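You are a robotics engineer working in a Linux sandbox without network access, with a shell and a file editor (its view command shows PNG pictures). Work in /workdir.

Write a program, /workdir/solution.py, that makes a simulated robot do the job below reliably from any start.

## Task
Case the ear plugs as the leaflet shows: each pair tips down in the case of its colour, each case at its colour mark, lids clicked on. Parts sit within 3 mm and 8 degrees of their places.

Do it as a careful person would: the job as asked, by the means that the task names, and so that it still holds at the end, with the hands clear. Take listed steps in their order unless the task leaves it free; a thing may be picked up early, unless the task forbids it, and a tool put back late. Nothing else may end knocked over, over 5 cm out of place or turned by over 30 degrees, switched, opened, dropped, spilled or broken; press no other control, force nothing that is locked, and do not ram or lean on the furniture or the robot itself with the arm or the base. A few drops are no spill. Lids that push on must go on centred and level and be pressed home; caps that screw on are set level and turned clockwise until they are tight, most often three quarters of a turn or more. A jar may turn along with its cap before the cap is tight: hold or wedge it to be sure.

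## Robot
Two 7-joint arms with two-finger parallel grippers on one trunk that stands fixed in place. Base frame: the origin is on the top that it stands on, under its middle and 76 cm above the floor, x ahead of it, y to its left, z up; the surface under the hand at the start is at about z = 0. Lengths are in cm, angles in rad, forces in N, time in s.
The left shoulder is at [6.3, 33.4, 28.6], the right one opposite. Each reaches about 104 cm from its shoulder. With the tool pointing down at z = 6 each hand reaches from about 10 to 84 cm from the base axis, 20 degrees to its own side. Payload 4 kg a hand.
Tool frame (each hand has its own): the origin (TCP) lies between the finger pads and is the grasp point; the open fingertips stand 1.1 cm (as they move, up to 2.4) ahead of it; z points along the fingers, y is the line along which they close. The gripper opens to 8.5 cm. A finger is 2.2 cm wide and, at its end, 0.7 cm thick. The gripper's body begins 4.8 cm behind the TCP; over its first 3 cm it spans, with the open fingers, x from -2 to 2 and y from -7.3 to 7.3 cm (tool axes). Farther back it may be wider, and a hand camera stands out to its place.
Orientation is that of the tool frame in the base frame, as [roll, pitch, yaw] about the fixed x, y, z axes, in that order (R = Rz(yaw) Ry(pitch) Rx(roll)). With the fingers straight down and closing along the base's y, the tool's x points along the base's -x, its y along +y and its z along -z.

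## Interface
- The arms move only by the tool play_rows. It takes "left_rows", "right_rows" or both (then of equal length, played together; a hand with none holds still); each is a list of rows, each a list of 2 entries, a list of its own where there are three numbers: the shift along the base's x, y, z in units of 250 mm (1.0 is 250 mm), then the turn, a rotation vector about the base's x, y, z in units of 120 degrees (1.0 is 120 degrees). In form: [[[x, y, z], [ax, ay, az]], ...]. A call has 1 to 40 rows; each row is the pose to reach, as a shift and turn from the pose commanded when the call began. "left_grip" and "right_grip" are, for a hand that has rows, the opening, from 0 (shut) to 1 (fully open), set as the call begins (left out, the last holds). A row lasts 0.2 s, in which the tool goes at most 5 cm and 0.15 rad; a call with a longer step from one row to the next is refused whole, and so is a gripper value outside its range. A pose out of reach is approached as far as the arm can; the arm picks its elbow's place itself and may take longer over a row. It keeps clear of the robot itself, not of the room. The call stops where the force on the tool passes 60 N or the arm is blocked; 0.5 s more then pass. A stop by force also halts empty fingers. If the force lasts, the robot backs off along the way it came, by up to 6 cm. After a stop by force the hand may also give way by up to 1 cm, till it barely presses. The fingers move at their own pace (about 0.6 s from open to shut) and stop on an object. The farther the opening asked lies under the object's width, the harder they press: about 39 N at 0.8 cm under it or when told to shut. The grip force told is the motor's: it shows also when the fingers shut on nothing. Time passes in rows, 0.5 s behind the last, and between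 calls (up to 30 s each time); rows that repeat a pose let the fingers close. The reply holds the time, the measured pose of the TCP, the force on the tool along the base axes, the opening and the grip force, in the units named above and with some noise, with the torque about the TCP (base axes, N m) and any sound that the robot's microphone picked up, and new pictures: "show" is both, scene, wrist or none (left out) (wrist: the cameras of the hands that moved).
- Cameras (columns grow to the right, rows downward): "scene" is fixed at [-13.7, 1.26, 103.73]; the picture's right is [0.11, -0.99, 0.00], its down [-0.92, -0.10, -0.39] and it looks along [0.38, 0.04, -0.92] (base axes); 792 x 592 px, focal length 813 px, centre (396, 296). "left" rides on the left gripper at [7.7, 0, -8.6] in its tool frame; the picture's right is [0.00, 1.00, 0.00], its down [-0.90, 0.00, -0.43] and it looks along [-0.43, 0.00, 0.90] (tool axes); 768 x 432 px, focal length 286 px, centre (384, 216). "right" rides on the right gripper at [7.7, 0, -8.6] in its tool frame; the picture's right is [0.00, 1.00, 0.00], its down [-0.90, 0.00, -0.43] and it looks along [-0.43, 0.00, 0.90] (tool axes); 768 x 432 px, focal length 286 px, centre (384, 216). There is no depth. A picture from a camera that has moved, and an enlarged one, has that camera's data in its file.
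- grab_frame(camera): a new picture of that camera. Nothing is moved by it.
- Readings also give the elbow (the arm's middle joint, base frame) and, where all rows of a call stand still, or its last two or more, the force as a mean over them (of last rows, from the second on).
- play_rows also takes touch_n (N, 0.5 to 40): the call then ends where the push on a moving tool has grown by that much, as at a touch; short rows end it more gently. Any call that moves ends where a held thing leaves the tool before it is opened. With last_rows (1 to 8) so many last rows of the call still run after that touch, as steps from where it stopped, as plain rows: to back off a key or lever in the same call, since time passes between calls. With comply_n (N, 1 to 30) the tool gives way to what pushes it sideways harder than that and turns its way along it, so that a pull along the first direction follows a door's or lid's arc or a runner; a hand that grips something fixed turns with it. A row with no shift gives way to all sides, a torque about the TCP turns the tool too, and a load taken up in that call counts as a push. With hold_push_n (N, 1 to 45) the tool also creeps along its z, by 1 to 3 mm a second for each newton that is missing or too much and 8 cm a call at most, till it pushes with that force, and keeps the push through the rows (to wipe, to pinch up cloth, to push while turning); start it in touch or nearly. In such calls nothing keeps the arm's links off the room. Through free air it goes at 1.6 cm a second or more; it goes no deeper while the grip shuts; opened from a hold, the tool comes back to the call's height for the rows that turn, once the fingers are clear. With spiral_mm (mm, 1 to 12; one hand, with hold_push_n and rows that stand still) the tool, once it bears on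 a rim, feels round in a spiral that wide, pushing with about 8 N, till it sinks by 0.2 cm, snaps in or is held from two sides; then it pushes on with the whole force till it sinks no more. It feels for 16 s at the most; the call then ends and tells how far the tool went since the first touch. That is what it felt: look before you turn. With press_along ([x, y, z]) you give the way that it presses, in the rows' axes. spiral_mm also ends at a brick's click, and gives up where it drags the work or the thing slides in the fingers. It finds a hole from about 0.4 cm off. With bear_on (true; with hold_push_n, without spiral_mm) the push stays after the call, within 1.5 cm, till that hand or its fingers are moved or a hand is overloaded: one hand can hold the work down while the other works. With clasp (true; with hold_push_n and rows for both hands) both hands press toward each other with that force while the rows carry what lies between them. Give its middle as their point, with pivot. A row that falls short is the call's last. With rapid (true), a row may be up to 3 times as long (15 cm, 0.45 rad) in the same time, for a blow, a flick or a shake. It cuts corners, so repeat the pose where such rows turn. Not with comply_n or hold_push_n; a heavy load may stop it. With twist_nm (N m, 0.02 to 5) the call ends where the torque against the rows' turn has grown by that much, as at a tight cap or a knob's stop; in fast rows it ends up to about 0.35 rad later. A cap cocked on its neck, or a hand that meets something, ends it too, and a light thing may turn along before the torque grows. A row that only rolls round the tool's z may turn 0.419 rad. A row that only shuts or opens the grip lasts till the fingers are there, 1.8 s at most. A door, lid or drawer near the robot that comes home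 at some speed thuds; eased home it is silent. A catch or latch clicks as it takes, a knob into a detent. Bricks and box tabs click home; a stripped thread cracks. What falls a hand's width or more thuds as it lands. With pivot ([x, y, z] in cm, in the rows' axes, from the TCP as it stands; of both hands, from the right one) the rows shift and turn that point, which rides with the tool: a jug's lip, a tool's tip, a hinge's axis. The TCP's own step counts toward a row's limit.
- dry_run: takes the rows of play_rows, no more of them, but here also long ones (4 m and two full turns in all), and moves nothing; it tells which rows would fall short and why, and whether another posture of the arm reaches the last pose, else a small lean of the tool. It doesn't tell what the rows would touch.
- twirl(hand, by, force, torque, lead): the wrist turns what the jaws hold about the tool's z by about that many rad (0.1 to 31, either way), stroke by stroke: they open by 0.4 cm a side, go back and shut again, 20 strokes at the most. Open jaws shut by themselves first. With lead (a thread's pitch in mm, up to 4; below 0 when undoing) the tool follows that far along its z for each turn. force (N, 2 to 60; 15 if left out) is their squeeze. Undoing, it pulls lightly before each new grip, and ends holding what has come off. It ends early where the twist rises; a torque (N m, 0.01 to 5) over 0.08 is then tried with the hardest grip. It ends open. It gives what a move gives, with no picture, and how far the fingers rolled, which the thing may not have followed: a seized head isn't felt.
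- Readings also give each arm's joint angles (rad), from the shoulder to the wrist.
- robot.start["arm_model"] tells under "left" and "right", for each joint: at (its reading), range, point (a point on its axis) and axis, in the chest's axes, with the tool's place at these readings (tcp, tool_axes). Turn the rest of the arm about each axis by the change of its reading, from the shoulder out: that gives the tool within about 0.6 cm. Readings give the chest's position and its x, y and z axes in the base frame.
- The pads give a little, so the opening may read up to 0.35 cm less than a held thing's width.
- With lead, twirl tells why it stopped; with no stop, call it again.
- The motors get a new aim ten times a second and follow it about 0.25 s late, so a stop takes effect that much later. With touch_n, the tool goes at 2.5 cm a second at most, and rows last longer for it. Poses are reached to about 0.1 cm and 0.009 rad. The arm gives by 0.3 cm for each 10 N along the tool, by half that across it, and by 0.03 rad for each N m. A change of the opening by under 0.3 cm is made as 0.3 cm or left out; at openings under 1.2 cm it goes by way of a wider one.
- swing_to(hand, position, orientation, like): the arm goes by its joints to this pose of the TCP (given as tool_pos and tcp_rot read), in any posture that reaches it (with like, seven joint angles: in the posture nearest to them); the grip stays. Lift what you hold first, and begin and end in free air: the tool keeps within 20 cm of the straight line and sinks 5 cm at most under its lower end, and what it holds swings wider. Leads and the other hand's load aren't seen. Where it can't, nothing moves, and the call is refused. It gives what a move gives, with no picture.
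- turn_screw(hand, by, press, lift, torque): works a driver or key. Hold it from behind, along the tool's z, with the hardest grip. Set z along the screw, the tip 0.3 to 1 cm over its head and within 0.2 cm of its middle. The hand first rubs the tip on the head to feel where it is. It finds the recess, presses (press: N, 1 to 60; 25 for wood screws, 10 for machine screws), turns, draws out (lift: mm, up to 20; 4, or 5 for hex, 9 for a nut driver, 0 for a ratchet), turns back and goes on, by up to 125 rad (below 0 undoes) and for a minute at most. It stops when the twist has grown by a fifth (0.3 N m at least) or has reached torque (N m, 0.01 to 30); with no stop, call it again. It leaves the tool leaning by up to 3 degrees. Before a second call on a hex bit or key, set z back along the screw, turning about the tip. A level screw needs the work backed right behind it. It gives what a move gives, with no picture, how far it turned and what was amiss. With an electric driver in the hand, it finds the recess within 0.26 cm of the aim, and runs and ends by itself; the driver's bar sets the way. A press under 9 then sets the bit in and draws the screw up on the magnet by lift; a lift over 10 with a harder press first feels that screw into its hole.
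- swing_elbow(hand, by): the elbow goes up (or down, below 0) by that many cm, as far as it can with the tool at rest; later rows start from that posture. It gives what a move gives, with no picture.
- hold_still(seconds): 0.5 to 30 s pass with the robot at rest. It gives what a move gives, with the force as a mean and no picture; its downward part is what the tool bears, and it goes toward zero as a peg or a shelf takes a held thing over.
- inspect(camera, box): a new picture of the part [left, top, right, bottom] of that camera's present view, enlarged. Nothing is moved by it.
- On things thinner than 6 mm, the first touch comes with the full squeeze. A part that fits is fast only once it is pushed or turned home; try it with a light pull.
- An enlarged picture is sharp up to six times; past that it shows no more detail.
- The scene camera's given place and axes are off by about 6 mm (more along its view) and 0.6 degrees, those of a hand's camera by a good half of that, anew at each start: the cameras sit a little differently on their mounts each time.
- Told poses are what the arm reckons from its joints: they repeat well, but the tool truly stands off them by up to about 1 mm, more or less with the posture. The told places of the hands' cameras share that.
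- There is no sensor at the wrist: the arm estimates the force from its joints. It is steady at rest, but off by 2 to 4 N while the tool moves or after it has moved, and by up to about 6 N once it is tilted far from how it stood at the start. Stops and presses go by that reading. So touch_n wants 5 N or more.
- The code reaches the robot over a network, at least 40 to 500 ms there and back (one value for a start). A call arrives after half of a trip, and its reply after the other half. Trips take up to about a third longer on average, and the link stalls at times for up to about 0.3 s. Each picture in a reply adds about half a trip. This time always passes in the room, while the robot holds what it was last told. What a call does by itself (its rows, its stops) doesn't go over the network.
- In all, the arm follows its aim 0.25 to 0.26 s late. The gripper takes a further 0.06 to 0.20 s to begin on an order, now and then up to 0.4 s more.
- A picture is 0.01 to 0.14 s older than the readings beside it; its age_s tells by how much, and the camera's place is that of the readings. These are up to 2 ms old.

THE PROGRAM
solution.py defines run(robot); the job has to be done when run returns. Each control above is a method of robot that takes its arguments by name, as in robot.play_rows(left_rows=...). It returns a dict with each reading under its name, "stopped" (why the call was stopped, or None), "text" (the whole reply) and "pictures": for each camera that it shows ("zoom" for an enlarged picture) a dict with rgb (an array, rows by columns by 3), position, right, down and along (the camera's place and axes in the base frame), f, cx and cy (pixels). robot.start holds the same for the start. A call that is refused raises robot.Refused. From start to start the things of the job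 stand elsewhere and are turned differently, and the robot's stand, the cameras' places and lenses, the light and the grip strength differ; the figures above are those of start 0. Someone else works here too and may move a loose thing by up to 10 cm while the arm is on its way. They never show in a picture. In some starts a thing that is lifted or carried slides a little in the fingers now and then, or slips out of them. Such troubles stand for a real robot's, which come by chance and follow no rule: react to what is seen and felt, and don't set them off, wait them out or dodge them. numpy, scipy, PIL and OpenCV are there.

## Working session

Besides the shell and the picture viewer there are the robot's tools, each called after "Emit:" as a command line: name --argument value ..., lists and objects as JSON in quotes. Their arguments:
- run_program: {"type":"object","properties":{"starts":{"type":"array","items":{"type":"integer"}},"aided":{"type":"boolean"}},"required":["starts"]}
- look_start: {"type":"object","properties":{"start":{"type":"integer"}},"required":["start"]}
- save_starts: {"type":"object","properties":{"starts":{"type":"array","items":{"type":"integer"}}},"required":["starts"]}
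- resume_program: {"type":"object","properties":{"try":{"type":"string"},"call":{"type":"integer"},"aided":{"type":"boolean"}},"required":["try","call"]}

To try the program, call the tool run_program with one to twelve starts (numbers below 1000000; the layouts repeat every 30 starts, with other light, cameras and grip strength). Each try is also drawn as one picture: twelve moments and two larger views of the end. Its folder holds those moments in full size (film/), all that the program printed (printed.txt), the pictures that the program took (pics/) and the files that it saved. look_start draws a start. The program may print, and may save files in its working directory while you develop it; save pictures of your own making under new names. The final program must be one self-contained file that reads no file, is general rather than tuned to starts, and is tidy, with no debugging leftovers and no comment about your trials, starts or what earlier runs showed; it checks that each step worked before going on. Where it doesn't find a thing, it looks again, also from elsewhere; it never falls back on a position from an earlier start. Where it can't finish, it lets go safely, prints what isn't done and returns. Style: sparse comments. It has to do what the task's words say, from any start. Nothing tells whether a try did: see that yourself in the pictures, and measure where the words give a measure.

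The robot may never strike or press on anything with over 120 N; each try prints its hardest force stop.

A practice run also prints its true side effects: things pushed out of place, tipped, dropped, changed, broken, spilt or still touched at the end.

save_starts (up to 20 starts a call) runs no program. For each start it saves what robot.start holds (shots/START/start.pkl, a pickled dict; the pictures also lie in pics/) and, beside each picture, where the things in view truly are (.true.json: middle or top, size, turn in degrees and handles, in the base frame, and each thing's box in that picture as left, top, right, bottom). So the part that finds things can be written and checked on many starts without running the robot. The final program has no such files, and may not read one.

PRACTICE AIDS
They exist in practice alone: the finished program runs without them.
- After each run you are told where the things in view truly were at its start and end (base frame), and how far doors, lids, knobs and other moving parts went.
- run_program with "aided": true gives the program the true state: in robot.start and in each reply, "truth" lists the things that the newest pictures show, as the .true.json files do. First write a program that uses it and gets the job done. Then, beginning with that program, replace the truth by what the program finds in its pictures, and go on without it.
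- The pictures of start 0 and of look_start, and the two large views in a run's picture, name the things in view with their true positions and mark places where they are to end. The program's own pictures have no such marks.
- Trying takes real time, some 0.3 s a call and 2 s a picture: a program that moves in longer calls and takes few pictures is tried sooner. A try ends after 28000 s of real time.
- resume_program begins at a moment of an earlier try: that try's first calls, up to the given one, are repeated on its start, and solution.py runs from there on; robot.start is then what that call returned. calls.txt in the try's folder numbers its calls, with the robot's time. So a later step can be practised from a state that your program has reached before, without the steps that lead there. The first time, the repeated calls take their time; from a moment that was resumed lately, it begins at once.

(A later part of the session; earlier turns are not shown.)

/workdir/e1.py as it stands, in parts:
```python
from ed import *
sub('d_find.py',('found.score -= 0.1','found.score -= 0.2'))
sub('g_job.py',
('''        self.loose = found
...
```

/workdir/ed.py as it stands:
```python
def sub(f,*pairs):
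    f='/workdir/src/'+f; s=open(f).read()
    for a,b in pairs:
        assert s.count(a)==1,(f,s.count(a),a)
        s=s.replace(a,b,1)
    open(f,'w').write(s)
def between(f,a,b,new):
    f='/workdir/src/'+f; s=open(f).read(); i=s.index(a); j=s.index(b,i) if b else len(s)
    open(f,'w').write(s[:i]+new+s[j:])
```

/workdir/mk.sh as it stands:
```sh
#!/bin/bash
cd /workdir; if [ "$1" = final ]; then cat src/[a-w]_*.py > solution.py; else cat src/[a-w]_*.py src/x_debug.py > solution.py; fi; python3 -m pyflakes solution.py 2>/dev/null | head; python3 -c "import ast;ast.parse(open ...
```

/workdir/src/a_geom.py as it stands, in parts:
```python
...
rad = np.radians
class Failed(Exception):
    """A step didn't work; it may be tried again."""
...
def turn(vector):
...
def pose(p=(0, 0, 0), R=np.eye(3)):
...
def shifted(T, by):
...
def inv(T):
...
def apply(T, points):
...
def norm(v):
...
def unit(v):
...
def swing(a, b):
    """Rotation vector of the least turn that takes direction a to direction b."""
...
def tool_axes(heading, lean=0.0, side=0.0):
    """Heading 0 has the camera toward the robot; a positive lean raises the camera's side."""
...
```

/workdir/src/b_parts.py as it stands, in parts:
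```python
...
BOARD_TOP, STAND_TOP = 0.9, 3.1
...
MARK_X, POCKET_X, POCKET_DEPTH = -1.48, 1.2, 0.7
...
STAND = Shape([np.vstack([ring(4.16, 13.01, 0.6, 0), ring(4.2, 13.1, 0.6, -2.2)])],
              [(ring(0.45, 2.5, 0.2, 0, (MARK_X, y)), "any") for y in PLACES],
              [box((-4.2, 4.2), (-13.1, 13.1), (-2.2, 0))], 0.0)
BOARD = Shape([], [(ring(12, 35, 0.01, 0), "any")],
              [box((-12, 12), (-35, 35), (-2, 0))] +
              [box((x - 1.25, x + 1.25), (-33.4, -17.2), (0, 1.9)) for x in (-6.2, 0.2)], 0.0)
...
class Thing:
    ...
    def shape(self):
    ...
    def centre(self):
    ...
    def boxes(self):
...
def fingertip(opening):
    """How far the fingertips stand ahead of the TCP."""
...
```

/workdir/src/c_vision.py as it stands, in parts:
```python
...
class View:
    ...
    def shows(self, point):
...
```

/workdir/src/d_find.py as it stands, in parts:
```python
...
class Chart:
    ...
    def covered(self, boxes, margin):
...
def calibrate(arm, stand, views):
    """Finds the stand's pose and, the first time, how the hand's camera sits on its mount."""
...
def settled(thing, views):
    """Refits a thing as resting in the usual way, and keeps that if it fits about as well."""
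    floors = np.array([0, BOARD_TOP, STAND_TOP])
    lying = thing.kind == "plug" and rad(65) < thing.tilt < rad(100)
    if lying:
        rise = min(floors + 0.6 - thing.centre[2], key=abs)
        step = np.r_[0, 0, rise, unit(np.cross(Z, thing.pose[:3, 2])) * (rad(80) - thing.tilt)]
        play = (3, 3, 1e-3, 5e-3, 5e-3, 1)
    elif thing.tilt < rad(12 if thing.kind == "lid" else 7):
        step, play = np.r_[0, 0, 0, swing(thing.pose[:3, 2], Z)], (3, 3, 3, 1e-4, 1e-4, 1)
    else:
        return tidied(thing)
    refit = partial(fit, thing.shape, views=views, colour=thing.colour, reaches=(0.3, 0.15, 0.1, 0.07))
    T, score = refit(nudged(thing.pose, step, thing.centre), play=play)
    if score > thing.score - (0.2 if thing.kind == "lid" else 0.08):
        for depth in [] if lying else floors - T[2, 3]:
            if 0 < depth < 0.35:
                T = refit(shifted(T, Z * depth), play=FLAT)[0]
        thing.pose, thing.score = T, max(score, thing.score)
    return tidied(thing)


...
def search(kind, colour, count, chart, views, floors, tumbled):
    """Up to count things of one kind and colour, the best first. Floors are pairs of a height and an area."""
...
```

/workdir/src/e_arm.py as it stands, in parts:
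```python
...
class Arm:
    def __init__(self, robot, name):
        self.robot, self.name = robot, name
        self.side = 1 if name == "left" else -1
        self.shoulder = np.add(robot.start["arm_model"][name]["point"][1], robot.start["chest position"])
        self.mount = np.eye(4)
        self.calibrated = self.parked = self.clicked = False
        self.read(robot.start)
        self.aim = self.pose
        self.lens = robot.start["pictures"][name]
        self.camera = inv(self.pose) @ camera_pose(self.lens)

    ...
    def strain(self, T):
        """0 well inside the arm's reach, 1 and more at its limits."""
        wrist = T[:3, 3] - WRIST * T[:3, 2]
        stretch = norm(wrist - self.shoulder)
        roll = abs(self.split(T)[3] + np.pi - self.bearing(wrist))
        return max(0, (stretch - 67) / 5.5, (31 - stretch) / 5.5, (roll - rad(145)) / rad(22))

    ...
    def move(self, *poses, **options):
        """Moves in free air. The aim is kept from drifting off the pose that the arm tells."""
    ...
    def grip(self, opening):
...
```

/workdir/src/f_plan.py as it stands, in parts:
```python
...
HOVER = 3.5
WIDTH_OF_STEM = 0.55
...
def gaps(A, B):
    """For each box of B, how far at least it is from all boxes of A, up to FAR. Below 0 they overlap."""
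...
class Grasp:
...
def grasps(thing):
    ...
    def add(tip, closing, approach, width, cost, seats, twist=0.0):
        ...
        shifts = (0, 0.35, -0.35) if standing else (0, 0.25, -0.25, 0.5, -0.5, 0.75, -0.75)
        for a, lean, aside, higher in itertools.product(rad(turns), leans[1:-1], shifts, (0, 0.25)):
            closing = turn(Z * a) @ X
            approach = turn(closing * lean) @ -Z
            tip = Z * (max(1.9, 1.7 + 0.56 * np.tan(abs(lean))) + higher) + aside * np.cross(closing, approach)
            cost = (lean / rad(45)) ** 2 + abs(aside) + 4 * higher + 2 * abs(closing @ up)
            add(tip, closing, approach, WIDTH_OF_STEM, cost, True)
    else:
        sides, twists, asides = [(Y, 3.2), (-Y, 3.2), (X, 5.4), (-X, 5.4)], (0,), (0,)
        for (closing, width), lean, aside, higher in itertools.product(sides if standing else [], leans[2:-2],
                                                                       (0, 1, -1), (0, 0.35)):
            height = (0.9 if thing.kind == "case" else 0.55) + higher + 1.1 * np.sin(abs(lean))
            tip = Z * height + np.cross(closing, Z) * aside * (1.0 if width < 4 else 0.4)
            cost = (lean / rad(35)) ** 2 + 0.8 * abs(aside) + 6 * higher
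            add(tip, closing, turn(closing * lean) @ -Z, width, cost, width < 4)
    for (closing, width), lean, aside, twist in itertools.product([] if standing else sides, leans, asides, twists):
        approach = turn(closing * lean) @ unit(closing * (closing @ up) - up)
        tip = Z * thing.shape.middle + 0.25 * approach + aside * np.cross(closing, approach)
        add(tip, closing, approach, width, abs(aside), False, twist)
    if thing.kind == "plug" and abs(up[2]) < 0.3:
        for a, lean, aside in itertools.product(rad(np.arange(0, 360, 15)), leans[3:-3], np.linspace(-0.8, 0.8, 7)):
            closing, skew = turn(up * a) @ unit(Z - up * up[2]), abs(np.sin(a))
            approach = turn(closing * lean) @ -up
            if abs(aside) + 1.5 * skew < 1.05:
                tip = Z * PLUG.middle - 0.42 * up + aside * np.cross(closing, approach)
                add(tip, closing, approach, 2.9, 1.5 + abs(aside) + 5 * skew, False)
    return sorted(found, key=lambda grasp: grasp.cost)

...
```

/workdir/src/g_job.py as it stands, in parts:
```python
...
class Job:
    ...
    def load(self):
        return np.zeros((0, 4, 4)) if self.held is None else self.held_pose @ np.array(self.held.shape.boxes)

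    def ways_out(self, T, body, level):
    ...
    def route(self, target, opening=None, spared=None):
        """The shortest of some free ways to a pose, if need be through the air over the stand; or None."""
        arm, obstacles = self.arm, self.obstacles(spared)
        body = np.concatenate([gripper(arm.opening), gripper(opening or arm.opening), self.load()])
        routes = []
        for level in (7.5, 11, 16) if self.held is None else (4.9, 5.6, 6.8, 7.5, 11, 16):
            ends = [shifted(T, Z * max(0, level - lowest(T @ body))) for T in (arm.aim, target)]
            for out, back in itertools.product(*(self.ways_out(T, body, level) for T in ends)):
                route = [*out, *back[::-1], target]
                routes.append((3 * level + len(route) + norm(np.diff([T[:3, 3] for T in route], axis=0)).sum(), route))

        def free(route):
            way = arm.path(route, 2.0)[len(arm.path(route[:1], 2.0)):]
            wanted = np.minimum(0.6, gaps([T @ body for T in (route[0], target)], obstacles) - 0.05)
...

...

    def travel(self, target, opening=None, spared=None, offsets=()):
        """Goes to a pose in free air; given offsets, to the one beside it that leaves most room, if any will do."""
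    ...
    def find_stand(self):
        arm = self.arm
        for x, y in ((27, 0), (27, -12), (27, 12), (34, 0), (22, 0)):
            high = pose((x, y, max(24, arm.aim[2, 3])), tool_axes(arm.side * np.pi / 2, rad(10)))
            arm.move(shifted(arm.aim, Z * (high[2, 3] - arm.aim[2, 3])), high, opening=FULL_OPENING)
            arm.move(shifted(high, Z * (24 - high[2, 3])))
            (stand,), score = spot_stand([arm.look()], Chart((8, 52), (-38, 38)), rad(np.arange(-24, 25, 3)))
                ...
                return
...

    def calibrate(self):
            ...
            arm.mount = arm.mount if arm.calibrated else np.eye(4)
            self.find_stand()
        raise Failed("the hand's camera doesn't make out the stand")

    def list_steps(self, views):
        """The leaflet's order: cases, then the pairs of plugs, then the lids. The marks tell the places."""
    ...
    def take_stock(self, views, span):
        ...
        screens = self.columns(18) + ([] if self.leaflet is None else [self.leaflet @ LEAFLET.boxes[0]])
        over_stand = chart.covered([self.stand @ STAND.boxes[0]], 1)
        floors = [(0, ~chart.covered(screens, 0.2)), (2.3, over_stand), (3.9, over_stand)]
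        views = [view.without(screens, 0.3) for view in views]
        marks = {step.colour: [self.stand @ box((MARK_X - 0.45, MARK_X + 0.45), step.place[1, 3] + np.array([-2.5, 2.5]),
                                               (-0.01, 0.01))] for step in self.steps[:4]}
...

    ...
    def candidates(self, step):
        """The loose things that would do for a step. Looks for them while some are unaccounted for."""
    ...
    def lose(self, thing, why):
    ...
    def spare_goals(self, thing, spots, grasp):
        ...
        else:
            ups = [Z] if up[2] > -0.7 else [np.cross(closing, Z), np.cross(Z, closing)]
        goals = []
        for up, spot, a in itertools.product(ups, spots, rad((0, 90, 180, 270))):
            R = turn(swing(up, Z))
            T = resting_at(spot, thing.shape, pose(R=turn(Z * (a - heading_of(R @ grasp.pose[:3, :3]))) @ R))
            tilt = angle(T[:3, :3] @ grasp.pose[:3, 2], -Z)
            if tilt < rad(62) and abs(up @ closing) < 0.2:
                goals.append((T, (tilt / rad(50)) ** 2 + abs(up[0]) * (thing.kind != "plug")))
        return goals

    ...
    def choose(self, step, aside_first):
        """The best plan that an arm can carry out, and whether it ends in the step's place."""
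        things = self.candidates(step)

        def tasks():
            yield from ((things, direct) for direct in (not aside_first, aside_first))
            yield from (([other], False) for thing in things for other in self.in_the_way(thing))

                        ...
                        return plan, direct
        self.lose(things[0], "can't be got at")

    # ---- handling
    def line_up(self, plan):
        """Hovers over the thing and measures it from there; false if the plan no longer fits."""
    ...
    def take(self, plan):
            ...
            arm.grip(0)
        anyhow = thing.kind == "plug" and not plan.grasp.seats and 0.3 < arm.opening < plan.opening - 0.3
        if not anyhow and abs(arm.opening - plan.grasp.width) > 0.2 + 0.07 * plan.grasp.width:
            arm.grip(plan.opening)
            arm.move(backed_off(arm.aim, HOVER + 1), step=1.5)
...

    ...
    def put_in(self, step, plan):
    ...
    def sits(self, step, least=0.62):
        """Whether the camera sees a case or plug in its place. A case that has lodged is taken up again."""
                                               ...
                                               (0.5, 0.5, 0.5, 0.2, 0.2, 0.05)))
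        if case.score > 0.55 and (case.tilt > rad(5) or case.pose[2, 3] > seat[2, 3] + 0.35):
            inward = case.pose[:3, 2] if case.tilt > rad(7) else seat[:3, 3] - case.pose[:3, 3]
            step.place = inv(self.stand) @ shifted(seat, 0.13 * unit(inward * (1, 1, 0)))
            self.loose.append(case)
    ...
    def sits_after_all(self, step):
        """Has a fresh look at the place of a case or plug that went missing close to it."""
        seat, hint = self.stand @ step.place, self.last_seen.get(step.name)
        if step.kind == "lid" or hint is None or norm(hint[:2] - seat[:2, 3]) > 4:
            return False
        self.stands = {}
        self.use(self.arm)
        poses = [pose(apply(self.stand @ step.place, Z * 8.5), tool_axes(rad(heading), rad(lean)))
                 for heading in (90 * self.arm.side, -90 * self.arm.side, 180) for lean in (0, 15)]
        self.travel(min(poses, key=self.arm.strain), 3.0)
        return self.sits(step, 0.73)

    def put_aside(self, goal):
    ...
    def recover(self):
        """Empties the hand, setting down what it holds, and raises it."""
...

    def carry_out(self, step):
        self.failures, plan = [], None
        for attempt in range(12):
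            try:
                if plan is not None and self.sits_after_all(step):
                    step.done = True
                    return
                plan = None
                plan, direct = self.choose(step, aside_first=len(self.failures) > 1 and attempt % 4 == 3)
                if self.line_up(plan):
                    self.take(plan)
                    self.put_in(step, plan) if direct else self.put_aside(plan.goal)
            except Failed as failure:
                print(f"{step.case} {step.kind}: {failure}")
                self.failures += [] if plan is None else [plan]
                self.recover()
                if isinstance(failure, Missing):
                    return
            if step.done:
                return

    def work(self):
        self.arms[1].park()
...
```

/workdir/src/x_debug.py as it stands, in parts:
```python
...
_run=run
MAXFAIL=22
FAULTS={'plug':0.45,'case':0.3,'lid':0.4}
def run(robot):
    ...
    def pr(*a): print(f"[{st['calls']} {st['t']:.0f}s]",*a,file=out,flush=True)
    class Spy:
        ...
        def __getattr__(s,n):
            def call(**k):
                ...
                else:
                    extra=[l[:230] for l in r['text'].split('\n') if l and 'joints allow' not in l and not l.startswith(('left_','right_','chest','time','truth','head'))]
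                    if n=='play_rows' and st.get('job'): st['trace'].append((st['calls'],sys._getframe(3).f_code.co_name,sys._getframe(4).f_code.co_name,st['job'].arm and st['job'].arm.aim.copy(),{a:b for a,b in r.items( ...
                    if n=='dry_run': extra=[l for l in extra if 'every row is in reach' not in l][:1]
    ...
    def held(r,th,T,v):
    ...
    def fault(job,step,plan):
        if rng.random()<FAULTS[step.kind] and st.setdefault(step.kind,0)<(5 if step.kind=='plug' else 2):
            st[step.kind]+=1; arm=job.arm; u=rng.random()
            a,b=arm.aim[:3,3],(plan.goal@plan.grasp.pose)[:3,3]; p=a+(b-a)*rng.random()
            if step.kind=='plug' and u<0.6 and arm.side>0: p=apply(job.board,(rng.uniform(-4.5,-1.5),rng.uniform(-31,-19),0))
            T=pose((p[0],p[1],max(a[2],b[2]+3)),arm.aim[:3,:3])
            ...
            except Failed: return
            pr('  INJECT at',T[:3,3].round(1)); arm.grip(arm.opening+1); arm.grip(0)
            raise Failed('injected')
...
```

```bash
cd /workdir && cp -r src src_v30 && python3 - <<'EOF'
from ed import *
# fence
sub('e_arm.py',("""        self.mount = np.eye(4)
        self.calibrated""","""        self.mount, self.fence = np.eye(4), -np.inf
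        self.calibrated"""),
('''        """0 well inside the arm's reach, 1 and more at its limits."""''','''        """0 well inside the arm's reach, 1 and more at its limits. The wrist keeps to the left of the fence."""'''),
("(roll - rad(145)) / rad(22))","(roll - rad(145)) / rad(22),\n                   1 + (self.fence - wrist[1]) / 5)"))
sub('g_job.py',("""        self.find_stand()
        self.list_steps(self.calibrate())
""","""        self.find_stand()
        self.arm.fence = self.stand[1, 3] - 32  # farther right, its elbow would swing out over the desk
        self.list_steps(self.calibrate())
"""),
("""        return np.zeros((0, 4, 4)) if self.held is None else self.held_pose @ np.array(self.held.shape.boxes)
""","""        \"\"\"Boxes of the held thing in the tool frame, also where it would be if it slid down.\"\"\"
        if self.held is None:
            return np.zeros((0, 4, 4))
        slid = shifted(self.held_pose, -0.7 * self.arm.pose[2, :3])
        return np.array([T @ B for T in (self.held_pose, slid) for B in self.held.shape.boxes])
"""),
("(4.9, 5.6, 6.8, 7.5, 11, 16)","(4.2, 4.9, 5.6, 6.8, 7.5, 11, 16)"),
("        over_stand = chart.covered([self.stand @ STAND.boxes[0]], 1)\n        floors = [(0, ~chart.covered(screens, 0.2)), (2.3, over_stand), (3.9, over_stand)]\n",
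 "        over_stand = chart.covered([self.stand @ STAND.boxes[0]], 1)\n        over_racks = chart.covered(self.board @ np.array(BOARD.boxes[1:]), 0.5)\n        floors = [(0, ~chart.covered(screens, 0.2)), (2.2, over_stand | over_racks), (3.9, over_stand)]\n"),
("""            ups = [Z] if up[2] > -0.7 else [np.cross(closing, Z), np.cross(Z, closing)]
        goals = []
        for up, spot, a in itertools.product(ups, spots, rad((0, 90, 180, 270))):
            R = turn(swing(up, Z))
""","""            ups = [Z] if up[2] > -0.7 else [np.cross(closing, Z), np.cross(Z, closing)]
            ups = [np.round(up)] if abs(closing[2]) > 0.9 else ups
        goals = []
        for up, spot, a in itertools.product(ups, spots, rad((0, 90, 180, 270))):
            R = turn(swing(unit(up), Z))
"""),
("goals.append((T, (tilt / rad(50)) ** 2 + abs(up[0]) * (thing.kind != \"plug\")))","goals.append((T, (tilt / rad(50)) ** 2 + (abs(up[0]) + 2 * abs(T[0, 2])) * (thing.kind != \"plug\")))"),
("""        things = self.candidates(step)

        def tasks():
            yield from ((things, direct) for direct in (not aside_first, aside_first))
""","""        things, seat = self.candidates(step), Thing(step.kind, step.colour, self.stand @ step.place)
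        things = [thing for thing in self.loose if gaps(thing.boxes, seat.boxes).min() < 0.4] or things

        def tasks():
            for direct in (not aside_first, aside_first):
                yield [thing for thing in things if thing.name == step.name or not direct], direct
"""),
("""        self.lose(things[0], "can't be got at")
""","""        things[0].score, self.last_seen[things[0].name] = 0.45, things[0].centre
        raise Failed(f"the {things[0].name} can't be got at")
"""),
("""        anyhow = thing.kind == "plug" and not plan.grasp.seats and 0.3 < arm.opening < plan.opening - 0.3
        if not anyhow and abs(arm.opening - plan.grasp.width) > 0.2 + 0.07 * plan.grasp.width:
""","""        least, most = (0.3, plan.opening - 0.3) if thing.kind == "plug" else plan.grasp.width + np.array([-0.45, 0.45])
        if not least < arm.opening < most:
"""),
("""        arm = self.arm
        for attempt in range(3):
""","""        arm = self.arm
        if step.kind == "plug" and arm.opening > WIDTH_OF_STEM + 0.13:
            raise Failed(f"the {step.name} isn't held by its stem")
        for attempt in range(3):
"""),
("""        if case.score > 0.55 and (case.tilt > rad(5) or case.pose[2, 3] > seat[2, 3] + 0.35):
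""","""        off = case.pose[:3, 3] - seat[:3, 3]
        if case.score > 0.55 and (case.tilt > rad(5) or off[2] > 0.35 or norm(off[:2]) > 0.42):
"""),
("""            inward = case.pose[:3, 2] if case.tilt > rad(7) else seat[:3, 3] - case.pose[:3, 3]
""","""            inward = case.pose[:3, 2] if case.tilt > rad(7) else -off
"""),
("""        seat, hint = self.stand @ step.place, self.last_seen.get(step.name)
        if step.kind == "lid" or hint is None or norm(hint[:2] - seat[:2, 3]) > 4:
            return False
""","""        seat, hint = self.stand @ step.place, self.last_seen.get(step.name)
        if step.kind == "lid" or hint is None or norm(hint[:2] - seat[:2, 3]) > 4:
            return False
        if any(thing.name == step.name and norm(thing.centre[:2] - seat[:2, 3]) < 4 for thing in self.loose):
            return False
"""),
("""        return self.sits(step, 0.73)
""","""        return self.sits(step, 0.73) or step.kind == "plug" and self.clear_hole(step)

    def clear_hole(self, step):
        \"\"\"Shuts the fingers over a hole, since a plug that lies on a case of its own colour hardly shows.\"\"\"
        arm, seat = self.arm, self.stand @ step.place
        T = min((pose(apply(seat, Z * (2.05 + fingertip(0))), tool_axes(rad(a))) for a in (90, 270)), key=arm.strain)
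        self.travel(shifted(T, Z * HOVER), 4.5)
        if arm.attempt(T, step=0.45, touch_n=8):
            arm.grip(0)
        if 0.3 < arm.opening < 4:
            self.held, self.held_width = Thing("plug", step.colour, seat, 0.55), arm.opening
            self.held_pose = inv(arm.pose) @ seat
        arm.move(shifted(T, Z * HOVER), step=1.5)
        if self.held is not None:
            raise Failed(f"the {step.name} lay askew on its case")
"""))
sub('d_find.py',("floors = np.array([0, BOARD_TOP, STAND_TOP])","floors = np.array([0, BOARD_TOP, STAND_TOP, STAND_TOP - POCKET_DEPTH + 2.3])"))
sub('f_plan.py',("""[(Y, 3.2), (-Y, 3.2), (X, 5.4), (-X, 5.4)], (0,), (0,)
""","""[(Y, 3.2), (-Y, 3.2), (X, 5.4), (-X, 5.4)], (0,), (0,)
        sides += [] if standing else [(Z, 2.3), (-Z, 2.3)]
"""),
("""    for (closing, width), lean, aside, twist in itertools.product([] if standing else sides, leans, asides, twists):
        approach = turn(closing * lean) @ unit(closing * (closing @ up) - up)
        tip = Z * thing.shape.middle + 0.25 * approach + aside * np.cross(closing, approach)
        add(tip, closing, approach, width, abs(aside), False, twist)
""","""    for (closing, width), lean, aside, twist, depth in itertools.product([] if standing else sides, leans, asides,
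                                                                         twists, (0.25, 0.05)):
        approach = turn(closing * lean) @ unit(closing * (closing @ up) - up)
        tip = Z * thing.shape.middle + depth * approach + aside * np.cross(closing, approach)
        add(tip, closing, approach, width, abs(aside) + 2 * (depth < 0.1) + 6 * abs(closing[2]), False, twist)
"""))
sub('x_debug.py',("pr('  INJECT at',T[:3,3].round(1)); arm.grip(arm.opening+1); arm.grip(0)","pr('  INJECT at',T[:3,3].round(1)); arm.grip(arm.opening+1); arm.move(shifted(arm.aim,Z*2.5)); arm.grip(0)"),
("{a:b for a,b in r.items() if a.endswith('tool_pos')}","{a:b for a,b in r.items() if a.endswith(('tool_pos','elbow'))}"),
("if l and 'joints allow' not in l","if l and 'joints allow' not in l and 'stops so far' not in l"))
EOF
./mk.sh; python3 t9.py | cut -c1-230; grep -n "def covered" -A8 src/*.py | head -14
```

```text
1637 solution.py
[30.64523173 -2.45134524  5.00704507] [-0.10037169 -0.91006023 -0.40213916]
teal plug [30.6 -2.5  5. ] 114 {'pick39/0': 438, 'pick39/1': 438, 'ok': 102, 'pick37/0': 101, 'pick37/1': 96, 'pick28/17': 20, 'pick15/17': 19, 'pick17/17': 16, 'pick16/17': 11, 'pick44/14': 10, 'strain2': 10, 'pick43/17': 9, 'pic
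clear lid [37.1 -2.2  2.4] 90 [-1.   -0.03  0.01] 0.64
clear lid [37.2  4.2  2.4] 90 [-1.    0.09  0.  ] 0.61
clear lid [33.3 25.7  2.1] 0 [-0. -0.  1.] 0.53
[ 1.  -0.1  0. ] 0.7336453016020011
clear lid [37.3  4.3  2.5] 90 {'ok': 46, 'nogoal': 36, 'pick41/16': 8, 'pick41/13': 6, 'pick14/17': 4, 'pick41/17': 2, 'pick24/12': 2}
[-1.   0.1  0. ] 0.5604344159779443
clear lid [37.3  4.3  2.5] 90 {'ok': 52, 'nogoal': 36, 'pick9/16': 6, 'pick14/17': 4, 'place': 2, 'pick9/15': 2, 'pick24/12': 2}
[1. 0. 0.] 0.7821266438738186
clear lid [37.1 -2.1  2.5] 90 {'ok': 46, 'nogoal': 36, 'pick41/15': 8, 'pick41/16': 4, 'pick14/17': 4, 'pick41/13': 2, 'pick41/17': 2, 'strain2': 2}
[-1. -0.  0.] 0.7077277053619954
clear lid [37.1 -2.1  2.5] 90 {'ok': 52, 'nogoal': 36, 'pick9/13': 6, 'pick14/17': 4, 'place': 2, 'pick9/14': 2, 'strain2': 2}
src/d_find.py:23:    def covered(self, boxes, margin):
src/d_find.py-24-        area = np.zeros(self.xy.shape[:2], np.uint8)
src/d_find.py-25-        for B in boxes:
src/d_find.py-26-            corners = apply(B, CUBE * (1 + margin / norm(B[:3, :3].T)))[:, :2]
src/d_find.py-27-            cv2.fillConvexPoly(area, cv2.convexHull(np.int32((corners - self.xy[0, 0])[:, ::-1] / CELL + 0.5)), 1)
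src/d_find.py-28-        return area > 0
src/d_find.py-29-
src/d_find.py-30-    def scan(self, image, pattern, radius, yaws):
src/d_find.py-31-        """The best match of a pattern at each place, and its turn. A pattern is a list of (weight, area)."""
```

```bash
cd /workdir && python3 - <<'EOF'
from ed import *
between('g_job.py','    def carry_out(self, step):','    def work(self):','''    def carry_out(self, step):
        self.failures, mishap = [], False
        for attempt in range(12):
            plan = None
            try:
                step.done, mishap = mishap and self.sits_after_all(step), False
                if not step.done:
                    plan, direct = self.choose(step, aside_first=len(self.failures) > 1 and attempt % 4 == 3)
                    if self.line_up(plan):
                        self.take(plan)
                        self.put_in(step, plan) if direct else self.put_aside(plan.goal)
            except Failed as failure:
                print(f"{step.case} {step.kind}: {failure}")
                mishap = plan is not None
                self.failures += [plan] if mishap else []
                self.recover()
                if isinstance(failure, Missing):
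                    return
            if step.done:
                return

''')
sub('x_debug.py',("FAULTS={'plug':0.45,'case':0.3,'lid':0.4}","FAULTS={'plug':0.4,'case':0.2,'lid':0.25}"),("(5 if step.kind=='plug' else 2)","(4 if step.kind=='plug' else 1)"),("u<0.6 and arm.side>0","u<0.15 and arm.side>0"),("p=a+(b-a)*rng.random()","p=a+(b-a)*min(1,1.15*rng.random()**.6)+np.r_[rng.normal(0,.5,2),0]"),("MAXFAIL=22","MAXFAIL=16"))
EOF
./mk.sh; rm -rf runs/*/pics; cat > fs.py <<'EOF'
import sys,glob,re
for d in sorted(glob.glob(f'runs/{sys.argv[1]}_start*')):
    print('##',d[5:])
    last=None
    for l in open(d+'/out.txt'):
        l=l.rstrip()
        if 'injected' in l: continue
        if re.search(r'INJECT|FAIL|ASIDE|leant|passed its limit|Traceback|Error|ABORT|sits False|home False',l):
            l=re.sub(r' \d+s\] +',' ',l)[1:]; l=re.sub(r' head .*| \| err.*| cost \S+','',l); key=re.sub(r'^\d+ | w [\d.]+$','',l)
            if key!=last: print(l[:110])
            last=key
EOF
```

```text
1637 solution.py
```

Emit:
run_program --starts '[71,63,67,84,76]' --aided true

```text
start 71: the program ran to its end; ended at 1145 s after 1013 calls; force stops 0; side effects: none; picture: runs/033_start71/film.png
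truly, at the start (base frame, cm): sample case middle [29.0, 36.4, 2.1], turned 141.0 degrees; sample ear plug middle [21.3, -22.3, 2.4], turned -70.0 degrees; sample ear plug middle [32.7, -14.0, 2.6], turned -90.0 degrees; sample case middle [34.7, 24.5, 2.1], turned -98.0 degrees; sample ear plug middle [21.8, -15.4, 2.4], turned -15.0 degrees; sample ear plug middle [29.5, -29.3, 2.4], turned 73.0 degrees; sample case middle [35.1, 33.8, 2.1], turned -94.0 degrees; sample ear plug middle [26.6, -31.5, 1.5], turned 157.0 degrees; sample ear plug middle [36.0, -17.9, 2.4], turned -104.0 degrees; sample case middle [26.5, 26.8, 2.1], turned -63.0 degrees; sample ear plug middle [23.5, -18.9, 2.4], turned -93.0 degrees; sample ear plug middle [32.7, -22.4, 2.6], turned -90.0 degrees; sample case lid middle [40.3, 18.2, 2.1], turned -86.0 degrees; sample case lid middle [37.6, 11.3, 2.1], turned 175.0 degrees; sample case lid middle [38.7, -1.5, 2.1], turned 37.0 degrees; sample case lid middle [37.8, -10.9, 2.1], turned 74.0 degrees
truly, at the end (base frame, cm): sample case middle [30.5, 14.3, 3.5], turned 90.0 degrees; sample ear plug middle [30.5, 15.4, 4.4], turned -72.0 degrees; sample ear plug middle [30.5, 13.1, 4.4], turned -86.0 degrees; sample case middle [30.5, 8.1, 3.5], turned -90.0 degrees; sample ear plug middle [30.5, 9.3, 4.4], turned -19.0 degrees; sample ear plug middle [30.5, 7.0, 4.4], turned 83.0 degrees; sample case middle [30.6, 1.9, 3.5], turned -90.0 degrees; sample ear plug middle [30.6, 3.1, 4.4], turned 147.0 degrees; sample ear plug middle [30.5, 0.8, 4.4], turned -164.0 degrees; sample case middle [30.6, -4.3, 3.5], turned -90.0 degrees; sample ear plug middle [30.6, -3.1, 4.4], turned -62.0 degrees; sample ear plug middle [30.6, -5.4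, 4.4], turned -96.0 degrees; sample case lid middle [30.5, 8.1, 5.3], turned -90.0 degrees; sample case lid middle [30.6, 1.9, 5.3], turned 90.0 degrees; sample case lid middle [30.5, 14.3, 5.3], turned 90.0 degrees; sample case lid middle [30.6, -4.2, 5.4], turned 90.0 degrees
truly, parts that move: right mouse button slides from 0 (shut) to 1 (open) mm: -0 at the start, -0 to -0 on the way, -0 at the end; mouse wheel turns from 0 (shut) to 360 (open) degrees: -0 at the start, -0 to -0 on the way, -0 at the end
teal case: injected
teal plug: injected
teal plug: the teal plug can't be got at
teal plug: the teal plug can't be got at
teal plug: the teal plug can't be got at
teal plug: the teal plug can't be got at
purple plug: injected
white plug: injected
white plug: injected
teal lid: injected
purple lid: the right arm didn't get there: stopped in row 4 (right hand): the held thing left the tool; the commanded pose is now the measured one
All done.

start 63: the program ran to its end; ended at 1931 s after 1275 calls; force stops 0; side effects: none; picture: runs/033_start63/film.png
truly, at the start (base frame, cm): sample case middle [29.3, 23.0, 2.1], turned 116.0 degrees; sample ear plug middle [21.3, -31.5, 2.4], turned -5.0 degrees; sample ear plug middle [32.7, -24.0, 2.6], turned -90.0 degrees; sample case middle [34.7, 14.5, 2.1], turned -98.0 degrees; sample ear plug middle [22.5, -25.3, 2.4], turned 54.0 degrees; sample ear plug middle [37.8, -41.1, 1.5], turned -176.0 degrees; sample case middle [35.1, 23.8, 2.1], turned -94.0 degrees; sample ear plug middle [30.4, -38.4, 2.4], turned 115.0 degrees; sample ear plug middle [32.7, -28.2, 2.6], turned -90.0 degrees; sample case middle [18.9, 13.3, 1.7], turned -103.0 degrees; sample ear plug middle [26.3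, -28.2, 2.6], turned -90.0 degrees; sample ear plug middle [36.6, -30.7, 2.4], turned 17.0 degrees; sample case lid middle [41.0, 10.5, 2.1], turned 100.0 degrees; sample case lid middle [41.0, 1.3, 2.1], turned 87.0 degrees; sample case lid middle [40.3, -9.4, 2.1], turned -87.0 degrees; sample case lid middle [43.2, -17.1, 2.1], turned 152.0 degrees
truly, at the end (base frame, cm): sample case middle [30.5, 4.3, 3.5], turned 90.0 degrees; sample ear plug middle [30.6, 5.5, 4.4], turned 10.0 degrees; sample ear plug middle [30.6, 3.2, 4.4], turned -95.0 degrees; sample case middle [30.5, -1.9, 3.5], turned 90.0 degrees; sample ear plug middle [30.6, -0.8, 4.4], turned 50.0 degrees; sample ear plug middle [30.5, -3.1, 4.4], turned 166.0 degrees; sample case middle [30.5, -8.1, 3.5], turned -90.0 degrees; sample ear plug middle [30.5, -9.3, 4.4], turned 124.0 degrees; sample ear plug middle [30.5, -7.0, 4.4], turned -157.0 degrees; sample case middle [29.2, 16.0, 3.6], turned 0.0 degrees; sample ear plug middle [26.3, -28.2, 2.6], turned -90.0 degrees; sample ear plug middle [36.6, -30.7, 2.4], turned 17.0 degrees; sample case lid middle [36.9, 5.4, 2.1], turned 95.0 degrees; sample case lid middle [30.5, -8.1, 5.3], turned 90.0 degrees; sample case lid middle [30.5, -1.9, 5.3], turned -90.0 degrees; sample case lid middle [30.6, 4.4, 5.4], turned 90.0 degrees
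teal case: injected
white case: the white case isn't where it was
white case: no white case is in sight
white case: no white case is in sight
purple plug: the left arm didn't get there: stopped in row 4 (left hand): the held thing left the tool; the commanded pose is now the measured one
purple plug: the left arm didn't get there: stopped in row 4 (left hand): the held thing left the tool; the commanded pose is now the measured one
purple plug: injected
purple plug: injected
purple plug: the purple plug lay askew on its case
red lid: injected
Not done: white case, white plug, white plug, white lid

start 67: the program ran to its end; ended at 948 s after 869 calls; force stops 0; side effects: none; picture: runs/033_start67/film.png
truly, at the start (base frame, cm): sample case middle [28.6, 24.9, 2.1], turned 58.0 degrees; sample ear plug middle [26.3, -32.4, 2.6], turned -90.0 degrees; sample ear plug middle [32.7, -24.0, 2.6], turned -90.0 degrees; sample case middle [34.7, 14.5, 2.1], turned -98.0 degrees; sample ear plug middle [23.6, -21.1, 2.4], turned 26.0 degrees; sample ear plug middle [35.0, -35.6, 2.4], turned 20.0 degrees; sample case middle [35.8, 25.6, 2.1], turned -164.0 degrees; sample ear plug middle [18.9, -37.6, 0.6], turned 125.0 degrees; sample ear plug middle [32.7, -28.2, 2.6], turned -90.0 degrees; sample case middle [21.9, 18.5, 2.1], turned 73.0 degrees; sample ear plug middle [21.3, -26.0, 2.4], turned -52.0 degrees; sample ear plug middle [32.7, -32.4, 2.6], turned -90.0 degrees; sample case lid middle [40.7, 3.9, 2.1], turned 136.0 degrees; sample case lid middle [40.3, -3.1, 2.1], turned -23.0 degrees; sample case lid middle [39.7, -10.8, 2.1], turned 49.0 degrees; sample case lid middle [44.9, -18.0, 2.0], turned -8.0 degrees
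truly, at the end (base frame, cm): sample case middle [30.4, 4.3, 3.5], turned 90.0 degrees; sample ear plug middle [30.4, 3.1, 4.4], turned -101.0 degrees; sample ear plug middle [30.4, 5.5, 4.4], turned -100.0 degrees; sample case middle [30.4, -1.9, 3.5], turned -90.0 degrees; sample ear plug middle [30.4, -0.7, 4.4], turned -35.0 degrees; sample ear plug middle [30.4, -3.1, 4.4], turned 111.0 degrees; sample case middle [30.5, -8.1, 3.5], turned -90.0 degrees; sample ear plug middle [30.5, -9.2, 4.4], turned -154.0 degrees; sample ear plug middle [30.5, -6.9, 4.4], turned -101.0 degrees; sample case middle [30.6, -14.3, 3.5], turned 90.0 degrees; sample ear plug middle [30.5, -15.4, 4.4], turned -57.0 degrees; sample ear plug middle [30.5, -13.1, 4.4], turned -82.0 degrees; sample case lid middle [30.4, -1.9, 5.4], turned 90.0 degrees; sample case lid middle [30.6, -14.3, 5.3], turned -90.0 degrees; sample case lid middle [30.5, -8.1, 5.3], turned 91.0 degrees; sample case lid middle [30.4, 4.3, 5.3], turned -90.0 degrees
teal case: the teal case isn't where it was
purple plug: injected
white plug: injected
white plug: injected
white plug: injected
purple lid: injected
All done.

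start 84: the program ran to its end; ended at 2391 s after 1716 calls; force stops 0; side effects: sampler lid is still touched; picture: runs/033_start84/film.png
truly, at the start (base frame, cm): sample case middle [18.1, 22.4, 2.1], turned -69.0 degrees; sample ear plug middle [17.9, -34.6, 2.4], turned 171.0 degrees; sample ear plug middle [33.6, -24.7, 2.4], turned 154.0 degrees; sample case middle [28.2, 12.6, 2.1], turned -111.0 degrees; sample ear plug middle [17.2, -22.0, 2.4], turned -43.0 degrees; sample ear plug middle [24.5, -37.9, 2.4], turned -51.0 degrees; sample case middle [24.9, 23.2, 2.1], turned -62.0 degrees; sample ear plug middle [20.8, -41.1, 1.5], turned 41.0 degrees; sample ear plug middle [27.7, -28.2, 2.6], turned -90.0 degrees; sample case middle [13.9, 10.2, 1.6], turned 94.0 degrees; sample ear plug middle [17.6, -26.9, 2.4], turned 2.0 degrees; sample ear plug middle [33.5, -33.1, 2.4], turned -104.0 degrees; sample case lid middle [35.3, 8.2, 2.1], turned -86.0 degrees; sample case lid middle [36.4, -0.1, 2.1], turned 10.0 degrees; sample case lid middle [35.3, -9.4, 2.1], turned -87.0 degrees; sample case lid middle [39.0, -19.0, 2.1], turned -74.0 degrees
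truly, at the end (base frame, cm): sample case middle [25.5, 4.3, 3.5], turned -90.0 degrees; sample ear plug middle [25.5, 3.2, 4.4], turned 78.0 degrees; sample ear plug middle [25.5, 5.5, 4.4], turned 167.0 degrees; sample case middle [25.5, -1.9, 3.5], turned -90.0 degrees; sample ear plug middle [25.5, -0.8, 4.4], turned 35.0 degrees; sample ear plug middle [25.5, -3.1, 4.4], turned -51.0 degrees; sample case middle [25.5, -8.1, 3.5], turned -90.0 degrees; sample ear plug middle [25.5, -6.9, 4.4], turned 40.0 degrees; sample ear plug middle [25.5, -9.2, 4.4], turned -79.0 degrees; sample case middle [25.5, -14.4, 3.5], turned 90.0 degrees; sample ear plug middle [25.5, -13.2, 4.4], turned 10.0 degrees; sample ear plug middle [25.5, -15.5, 4.4], turned -95.0 degrees; sample case lid middle [25.4, -14.2, 10.4], turned -90.0 degrees; sample case lid middle [25.5, -8.1, 5.3], turned 90.0 degrees; sample case lid middle [25.5, -1.9, 5.4], turned -90.0 degrees; sample case lid middle [25.5, 4.3, 5.3], turned -90.0 degrees
red case: injected
teal case: the teal case isn't where it was
red plug: injected
teal plug: injected
white plug: injected
purple lid: injected
purple lid: the clear lid doesn't go home
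purple lid: the clear lid doesn't go home
purple lid: the clear lid doesn't go home
white lid: the clear lid doesn't go home
white lid: the clear lid doesn't go home
white lid: the clear lid doesn't go home
white lid: the clear lid doesn't go home
white lid: the clear lid doesn't go home
white lid: the clear lid doesn't go home
white lid: the clear lid doesn't go home
white lid: the clear lid doesn't go home
Stopped: too many failures.
Not done: white lid

start 76: the program ran to its end; ended at 2156 s after 1768 calls; force stops 0; side effects: sampler lid is still touched; picture: runs/033_start76/film.png
truly, at the start (base frame, cm): sample case middle [21.4, 37.3, 2.1], turned 52.0 degrees; sample ear plug middle [23.9, -25.3, 2.4], turned -36.0 degrees; sample ear plug middle [33.6, -11.0, 2.4], turned 101.0 degrees; sample case middle [34.7, 24.5, 2.1], turned -98.0 degrees; sample ear plug middle [20.0, -10.3, 1.5], turned -51.0 degrees; sample ear plug middle [36.2, -28.8, 2.4], turned -104.0 degrees; sample case middle [35.0, 36.9, 2.1], turned 10.0 degrees; sample ear plug middle [30.1, -31.0, 1.5], turned 45.0 degrees; sample ear plug middle [32.7, -18.2, 2.6], turned -90.0 degrees; sample case middle [21.7, 25.6, 2.1], turned -169.0 degrees; sample ear plug middle [21.4, -18.2, 2.4], turned 179.0 degrees; sample ear plug middle [36.4, -20.4, 2.4], turned 118.0 degrees; sample case lid middle [40.9, 20.1, 2.1], turned 79.0 degrees; sample case lid middle [39.2, 14.0, 2.1], turned -179.0 degrees; sample case lid middle [40.0, -2.0, 2.1], turned -170.0 degrees; sample case lid middle [40.3, -8.2, 2.1], turned -92.0 degrees
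truly, at the end (base frame, cm): sample case middle [30.5, 14.3, 3.5], turned 90.0 degrees; sample ear plug middle [30.5, 13.1, 4.4], turned 46.0 degrees; sample ear plug middle [30.5, 15.4, 4.4], turned 105.0 degrees; sample case middle [30.5, 8.1, 3.5], turned -90.0 degrees; sample ear plug middle [30.5, 9.2, 4.4], turned -60.0 degrees; sample ear plug middle [30.5, 6.9, 4.4], turned -116.0 degrees; sample case middle [30.5, 1.9, 3.5], turned 90.0 degrees; sample ear plug middle [30.5, 0.7, 4.4], turned 104.0 degrees; sample ear plug middle [30.5, 3.1, 4.4], turned 121.0 degrees; sample case middle [30.6, -4.3, 3.5], turned -90.0 degrees; sample ear plug middle [30.6, -3.1, 4.4], turned 172.0 degrees; sample ear plug middle [30.6, -5.4, 4.4], turned 179.0 degrees; sample case lid middle [30.5, 14.3, 5.3], turned 90.0 degrees; sample case lid middle [30.5, -4.3, 10.5], turned -90.0 degrees; sample case lid middle [30.5, 1.9, 5.4], turned 90.0 degrees; sample case lid middle [30.5, 8.1, 5.3], turned -90.0 degrees
red plug: the left arm didn't get there: stopped in row 4 (left hand): the held thing left the tool; the commanded pose is now the measured one
teal plug: injected
teal plug: the teal plug can't be got at
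teal plug: the teal plug wasn't caught
teal plug: the left arm didn't get there: stopped in row 20 (left hand): the held thing left the tool; the commanded pose is now the measured one
purple plug: injected
purple plug: the purple plug slipped out
purple plug: injected
white plug: the white plug can't be got at
teal lid: injected
white lid: the clear lid doesn't go home
white lid: the clear lid doesn't go home
white lid: the clear lid doesn't go home
white lid: the clear lid doesn't go home
white lid: the clear lid doesn't go home
white lid: the clear lid doesn't go home
white lid: the clear lid doesn't go home
Stopped: too many failures.
Not done: white lid
```

```bash
cd /workdir && sed -n '/== white case/,/== red plug/p' runs/033_start63/out.txt | grep -vE "stand \[" | cut -c1-150 | head -22; for s in 84 76; do echo; tac runs/033_start$s/out.txt | sed '/INJECT/q' | tac | grep -E "plan|seen|FAIL|INJ|==|lower" | cut -c1-130 | head -22; done
```

```text
[269 386s] == white case
[278 408s]   plan right direct cost 2.4 open 4.7 at [18.8 13.4  1.7] head -104>-90 lean 15>0
[284 416s]   seen white case [18.37 13.59  2.14] tilt 11 sc 0.06 | err [ 3.87 -4.41  0.94] ttilt 0 dyaw 12.1
[284 416s]   FAIL the white case isn't where it was w 4.72
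[311 445s] stock cl0.89 cl0.86 cl0.76 cl0.76 wc0.71 leaflet [17.2 13.7]
[314 445s]   plan right direct cost 0.9 open 4.7 at [14.5 18.1  1.1] head -151>-90 lean 0>0
[320 458s]   seen white case [14.56 18.07  0.77] tilt 178 sc 0.68 | err [ 0.06  0.07 -0.43] ttilt 0 dyaw 0.3
[320 458s]   replan
[323 458s]   plan right ASIDE cost 7.8 open 4.7 at [14.6 18.1  0.8] head -150>-180 lean 30>62
[329 467s]   seen white case [14.54 18.02  0.8 ] tilt 176 sc 0.68 | err [ 0.04  0.02 -0.4 ] ttilt 0 dyaw 0.4
[333 474s]   shut 3.2 [0.1, 1.1, 0.3]
[337 483s]   held white case [29.47 15.97  7.03] tilt 90 sc 0.32 | err [ 0.37 -0.03  0.03] ttilt 94 dyaw 27.4 moved [ 0.   -0.01 -0.11] w 3.2
[345 493s]   plan right ASIDE cost 2.6 open 4.7 at [29.5 16.   3.6] head -180>-180 lean 40>50
[351 502s]   seen white case [29.12 15.99  3.58] tilt 91 sc 0.43 | err [-0.08 -0.01 -0.02] ttilt 90 dyaw -17.3
[351 502s]   replan
[373 527s] stock cl0.86 cl0.86 cl0.76 cl0.75 leaflet [17.2 13.7]
[403 577s]   seen clear lid [40.98 10.55  2.11] tilt 0 sc 0.75 | err [-0.02  0.05  0.01] ttilt 0 dyaw 0.3
[403 577s] stock pp0.96 tp0.93 cl0.86 rp0.85 pp0.84 wp0.84 wp0.84 rp0.79 cl0.78 cl0.74 tp0.74 cl0.71 leaflet [17.2 13.6]
[434 630s]   seen purple plug [ 32.67 -28.05   2.78] tilt 4 sc 0.64 | err [-0.03  0.15  0.18] ttilt 0 dyaw 0.0
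[434 630s]   seen white plug [ 26.26 -28.06   2.82] tilt 5 sc 0.56 | err [-0.04  0.14  0.22] ttilt 0 dyaw 0.0
[434 630s]   seen red plug [ 32.62 -23.97   2.45] tilt 0 sc 0.89 | err [-0.08  0.03 -0.15] ttilt 0 dyaw 0.0
[434 630s] stock pp0.96 tp0.93 rp0.85 pp0.84 wp0.84 wp0.84 cl0.82 cl0.82 rp0.79 cl0.78 tp0.74 cl0.72 leaflet [17.2 13.7]

[715 1000s]   INJECT at [29.5 -1.9 10. ]
[718 1004s]   FAIL injected w 0.0
[796 1112s]   plan left direct cost 1.5 open 4.7 at [30.9 -2.7  3.3] head -204>-270 lean 16>10
[802 1123s]   seen clear lid [30.9  -2.65  3.36] tilt 24 sc 0.98 | err [ 0.1  -0.05  0.06] ttilt 155 dyaw -0.2
[814 1142s]   lower short 1.68 off [ 0.04 -0.08] stand [24.32 -5.06]
[822 1152s]   lower short 1.68 off [ 0.03 -0.18] stand [24.32 -5.06]
[830 1163s]   lower short 1.60 off [ 0.03 -0.28] stand [24.32 -5.06]
[831 1164s]   FAIL the clear lid doesn't go home w 3.21
[867 1188s]   lower short 0.03 off [ 0.01 -0.12] stand [24.32 -5.06]
[896 1224s]   plan left direct cost 1.5 open 4.7 at [28.5 15.8  2.1] head -90>-270 lean 10>10
[903 1238s]   seen clear lid [28.51 15.69  2.14] tilt 1 sc 0.99 | err [ 0.01 -0.01  0.04] ttilt 180 dyaw 0.5
[916 1262s]   lower short 1.76 off [ 0.03 -0.12] stand [24.32 -5.07]
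[924 1272s]   lower short 1.74 off [ 0.01 -0.14] stand [24.32 -5.07]
[932 1282s]   lower short 1.72 off [-0.02 -0.16] stand [24.32 -5.07]
[933 1284s]   FAIL the clear lid doesn't go home w 3.21
[969 1308s]   lower short 0.10 off [-0.02 -0.1 ] stand [24.32 -5.07]
[998 1344s]   plan left ASIDE cost 0.5 open 6.9 at [28.5 15.8  2.1] head -180>-180 lean 9>10
[1004 1354s]   seen clear lid [28.43 15.75  2.14] tilt 1 sc 0.94 | err [ 0.03 -0.05  0.04] ttilt 180 dyaw 0.3
[1015 1371s]   lower short 0.00 off [0.07 0.02] stand [24.32 -5.07]
[1020 1375s]   plan left direct cost 1.7 open 4.7 at [28.4 15.8  2.1] head -270>-270 lean 20>20
[1026 1384s]   seen clear lid [28.45 16.09  2.05] tilt 0 sc 0.81 | err [ 0.05  0.29 -0.05] ttilt 180 dyaw -0.2
[1038 1403s]   lower short 1.57 off [-0.01 -0.02] stand [24.32 -5.07]

[1176 1490s]   INJECT at [31.6  8.1 10. ]
[1179 1493s]   FAIL injected w 0.0
[1204 1513s]   seen clear lid [40.22 -8.09  2.15] tilt 0 sc 0.79 | err [-0.08  0.11  0.05] ttilt 0 dyaw -0.2
[1207 1513s]   plan right direct cost 1.2 open 4.7 at [40.2 -8.2  2.1] head -92>-90 lean 0>0
[1213 1523s]   seen clear lid [40.24 -8.16  2.12] tilt 0 sc 0.98 | err [-0.06  0.04  0.02] ttilt 0 dyaw 0.0
[1226 1540s]   lower short 0.14 off [0.04 0.04] stand [29.23  5.03]
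[1233 1552s] == purple lid
[1236 1552s]   plan right direct cost 1.3 open 4.7 at [39.9 -1.9  2.2] head 10>-90 lean 0>0
[1242 1559s]   seen clear lid [39.95 -1.98  2.16] tilt 0 sc 1.00 | err [-0.05  0.02  0.06] ttilt 0 dyaw 0.1
[1255 1577s]   lower short 0.06 off [-0.02  0.04] stand [29.23  5.03]
[1262 1588s] == white lid
[1265 1588s]   plan right direct cost 1.2 open 4.7 at [38.7  7.9  2.1] head -3>-90 lean 0>0
[1271 1595s]   seen clear lid [38.73  7.82  2.14] tilt 0 sc 1.00 | err [-0.07  0.02  0.04] ttilt 180 dyaw -0.2
[1283 1610s]   lower short 1.71 off [0.06 0.03] stand [29.23  5.03]
[1291 1618s]   lower short 1.77 off [0.02 0.08] stand [29.23  5.03]
[1299 1625s]   lower short 1.76 off [0.02 0.  ] stand [29.23  5.03]
[1300 1626s]   FAIL the clear lid doesn't go home w 3.2
[1306 1636s]   lower short 0.06 off [0.04 0.  ] stand [29.23  5.03]
[1335 1665s]   plan right direct cost 1.6 open 4.7 at [29.4 25.9  2.1] head -270>-270 lean 0>0
[1342 1676s]   seen clear lid [29.43 25.94  2.11] tilt 0 sc 0.92 | err [-0.07  0.04  0.01] ttilt 180 dyaw 0.2
[1354 1691s]   lower short 1.73 off [0.04 0.11] stand [29.21  5.04]
[1362 1698s]   lower short 1.78 off [0.02 0.14] stand [29.21  5.04]
```

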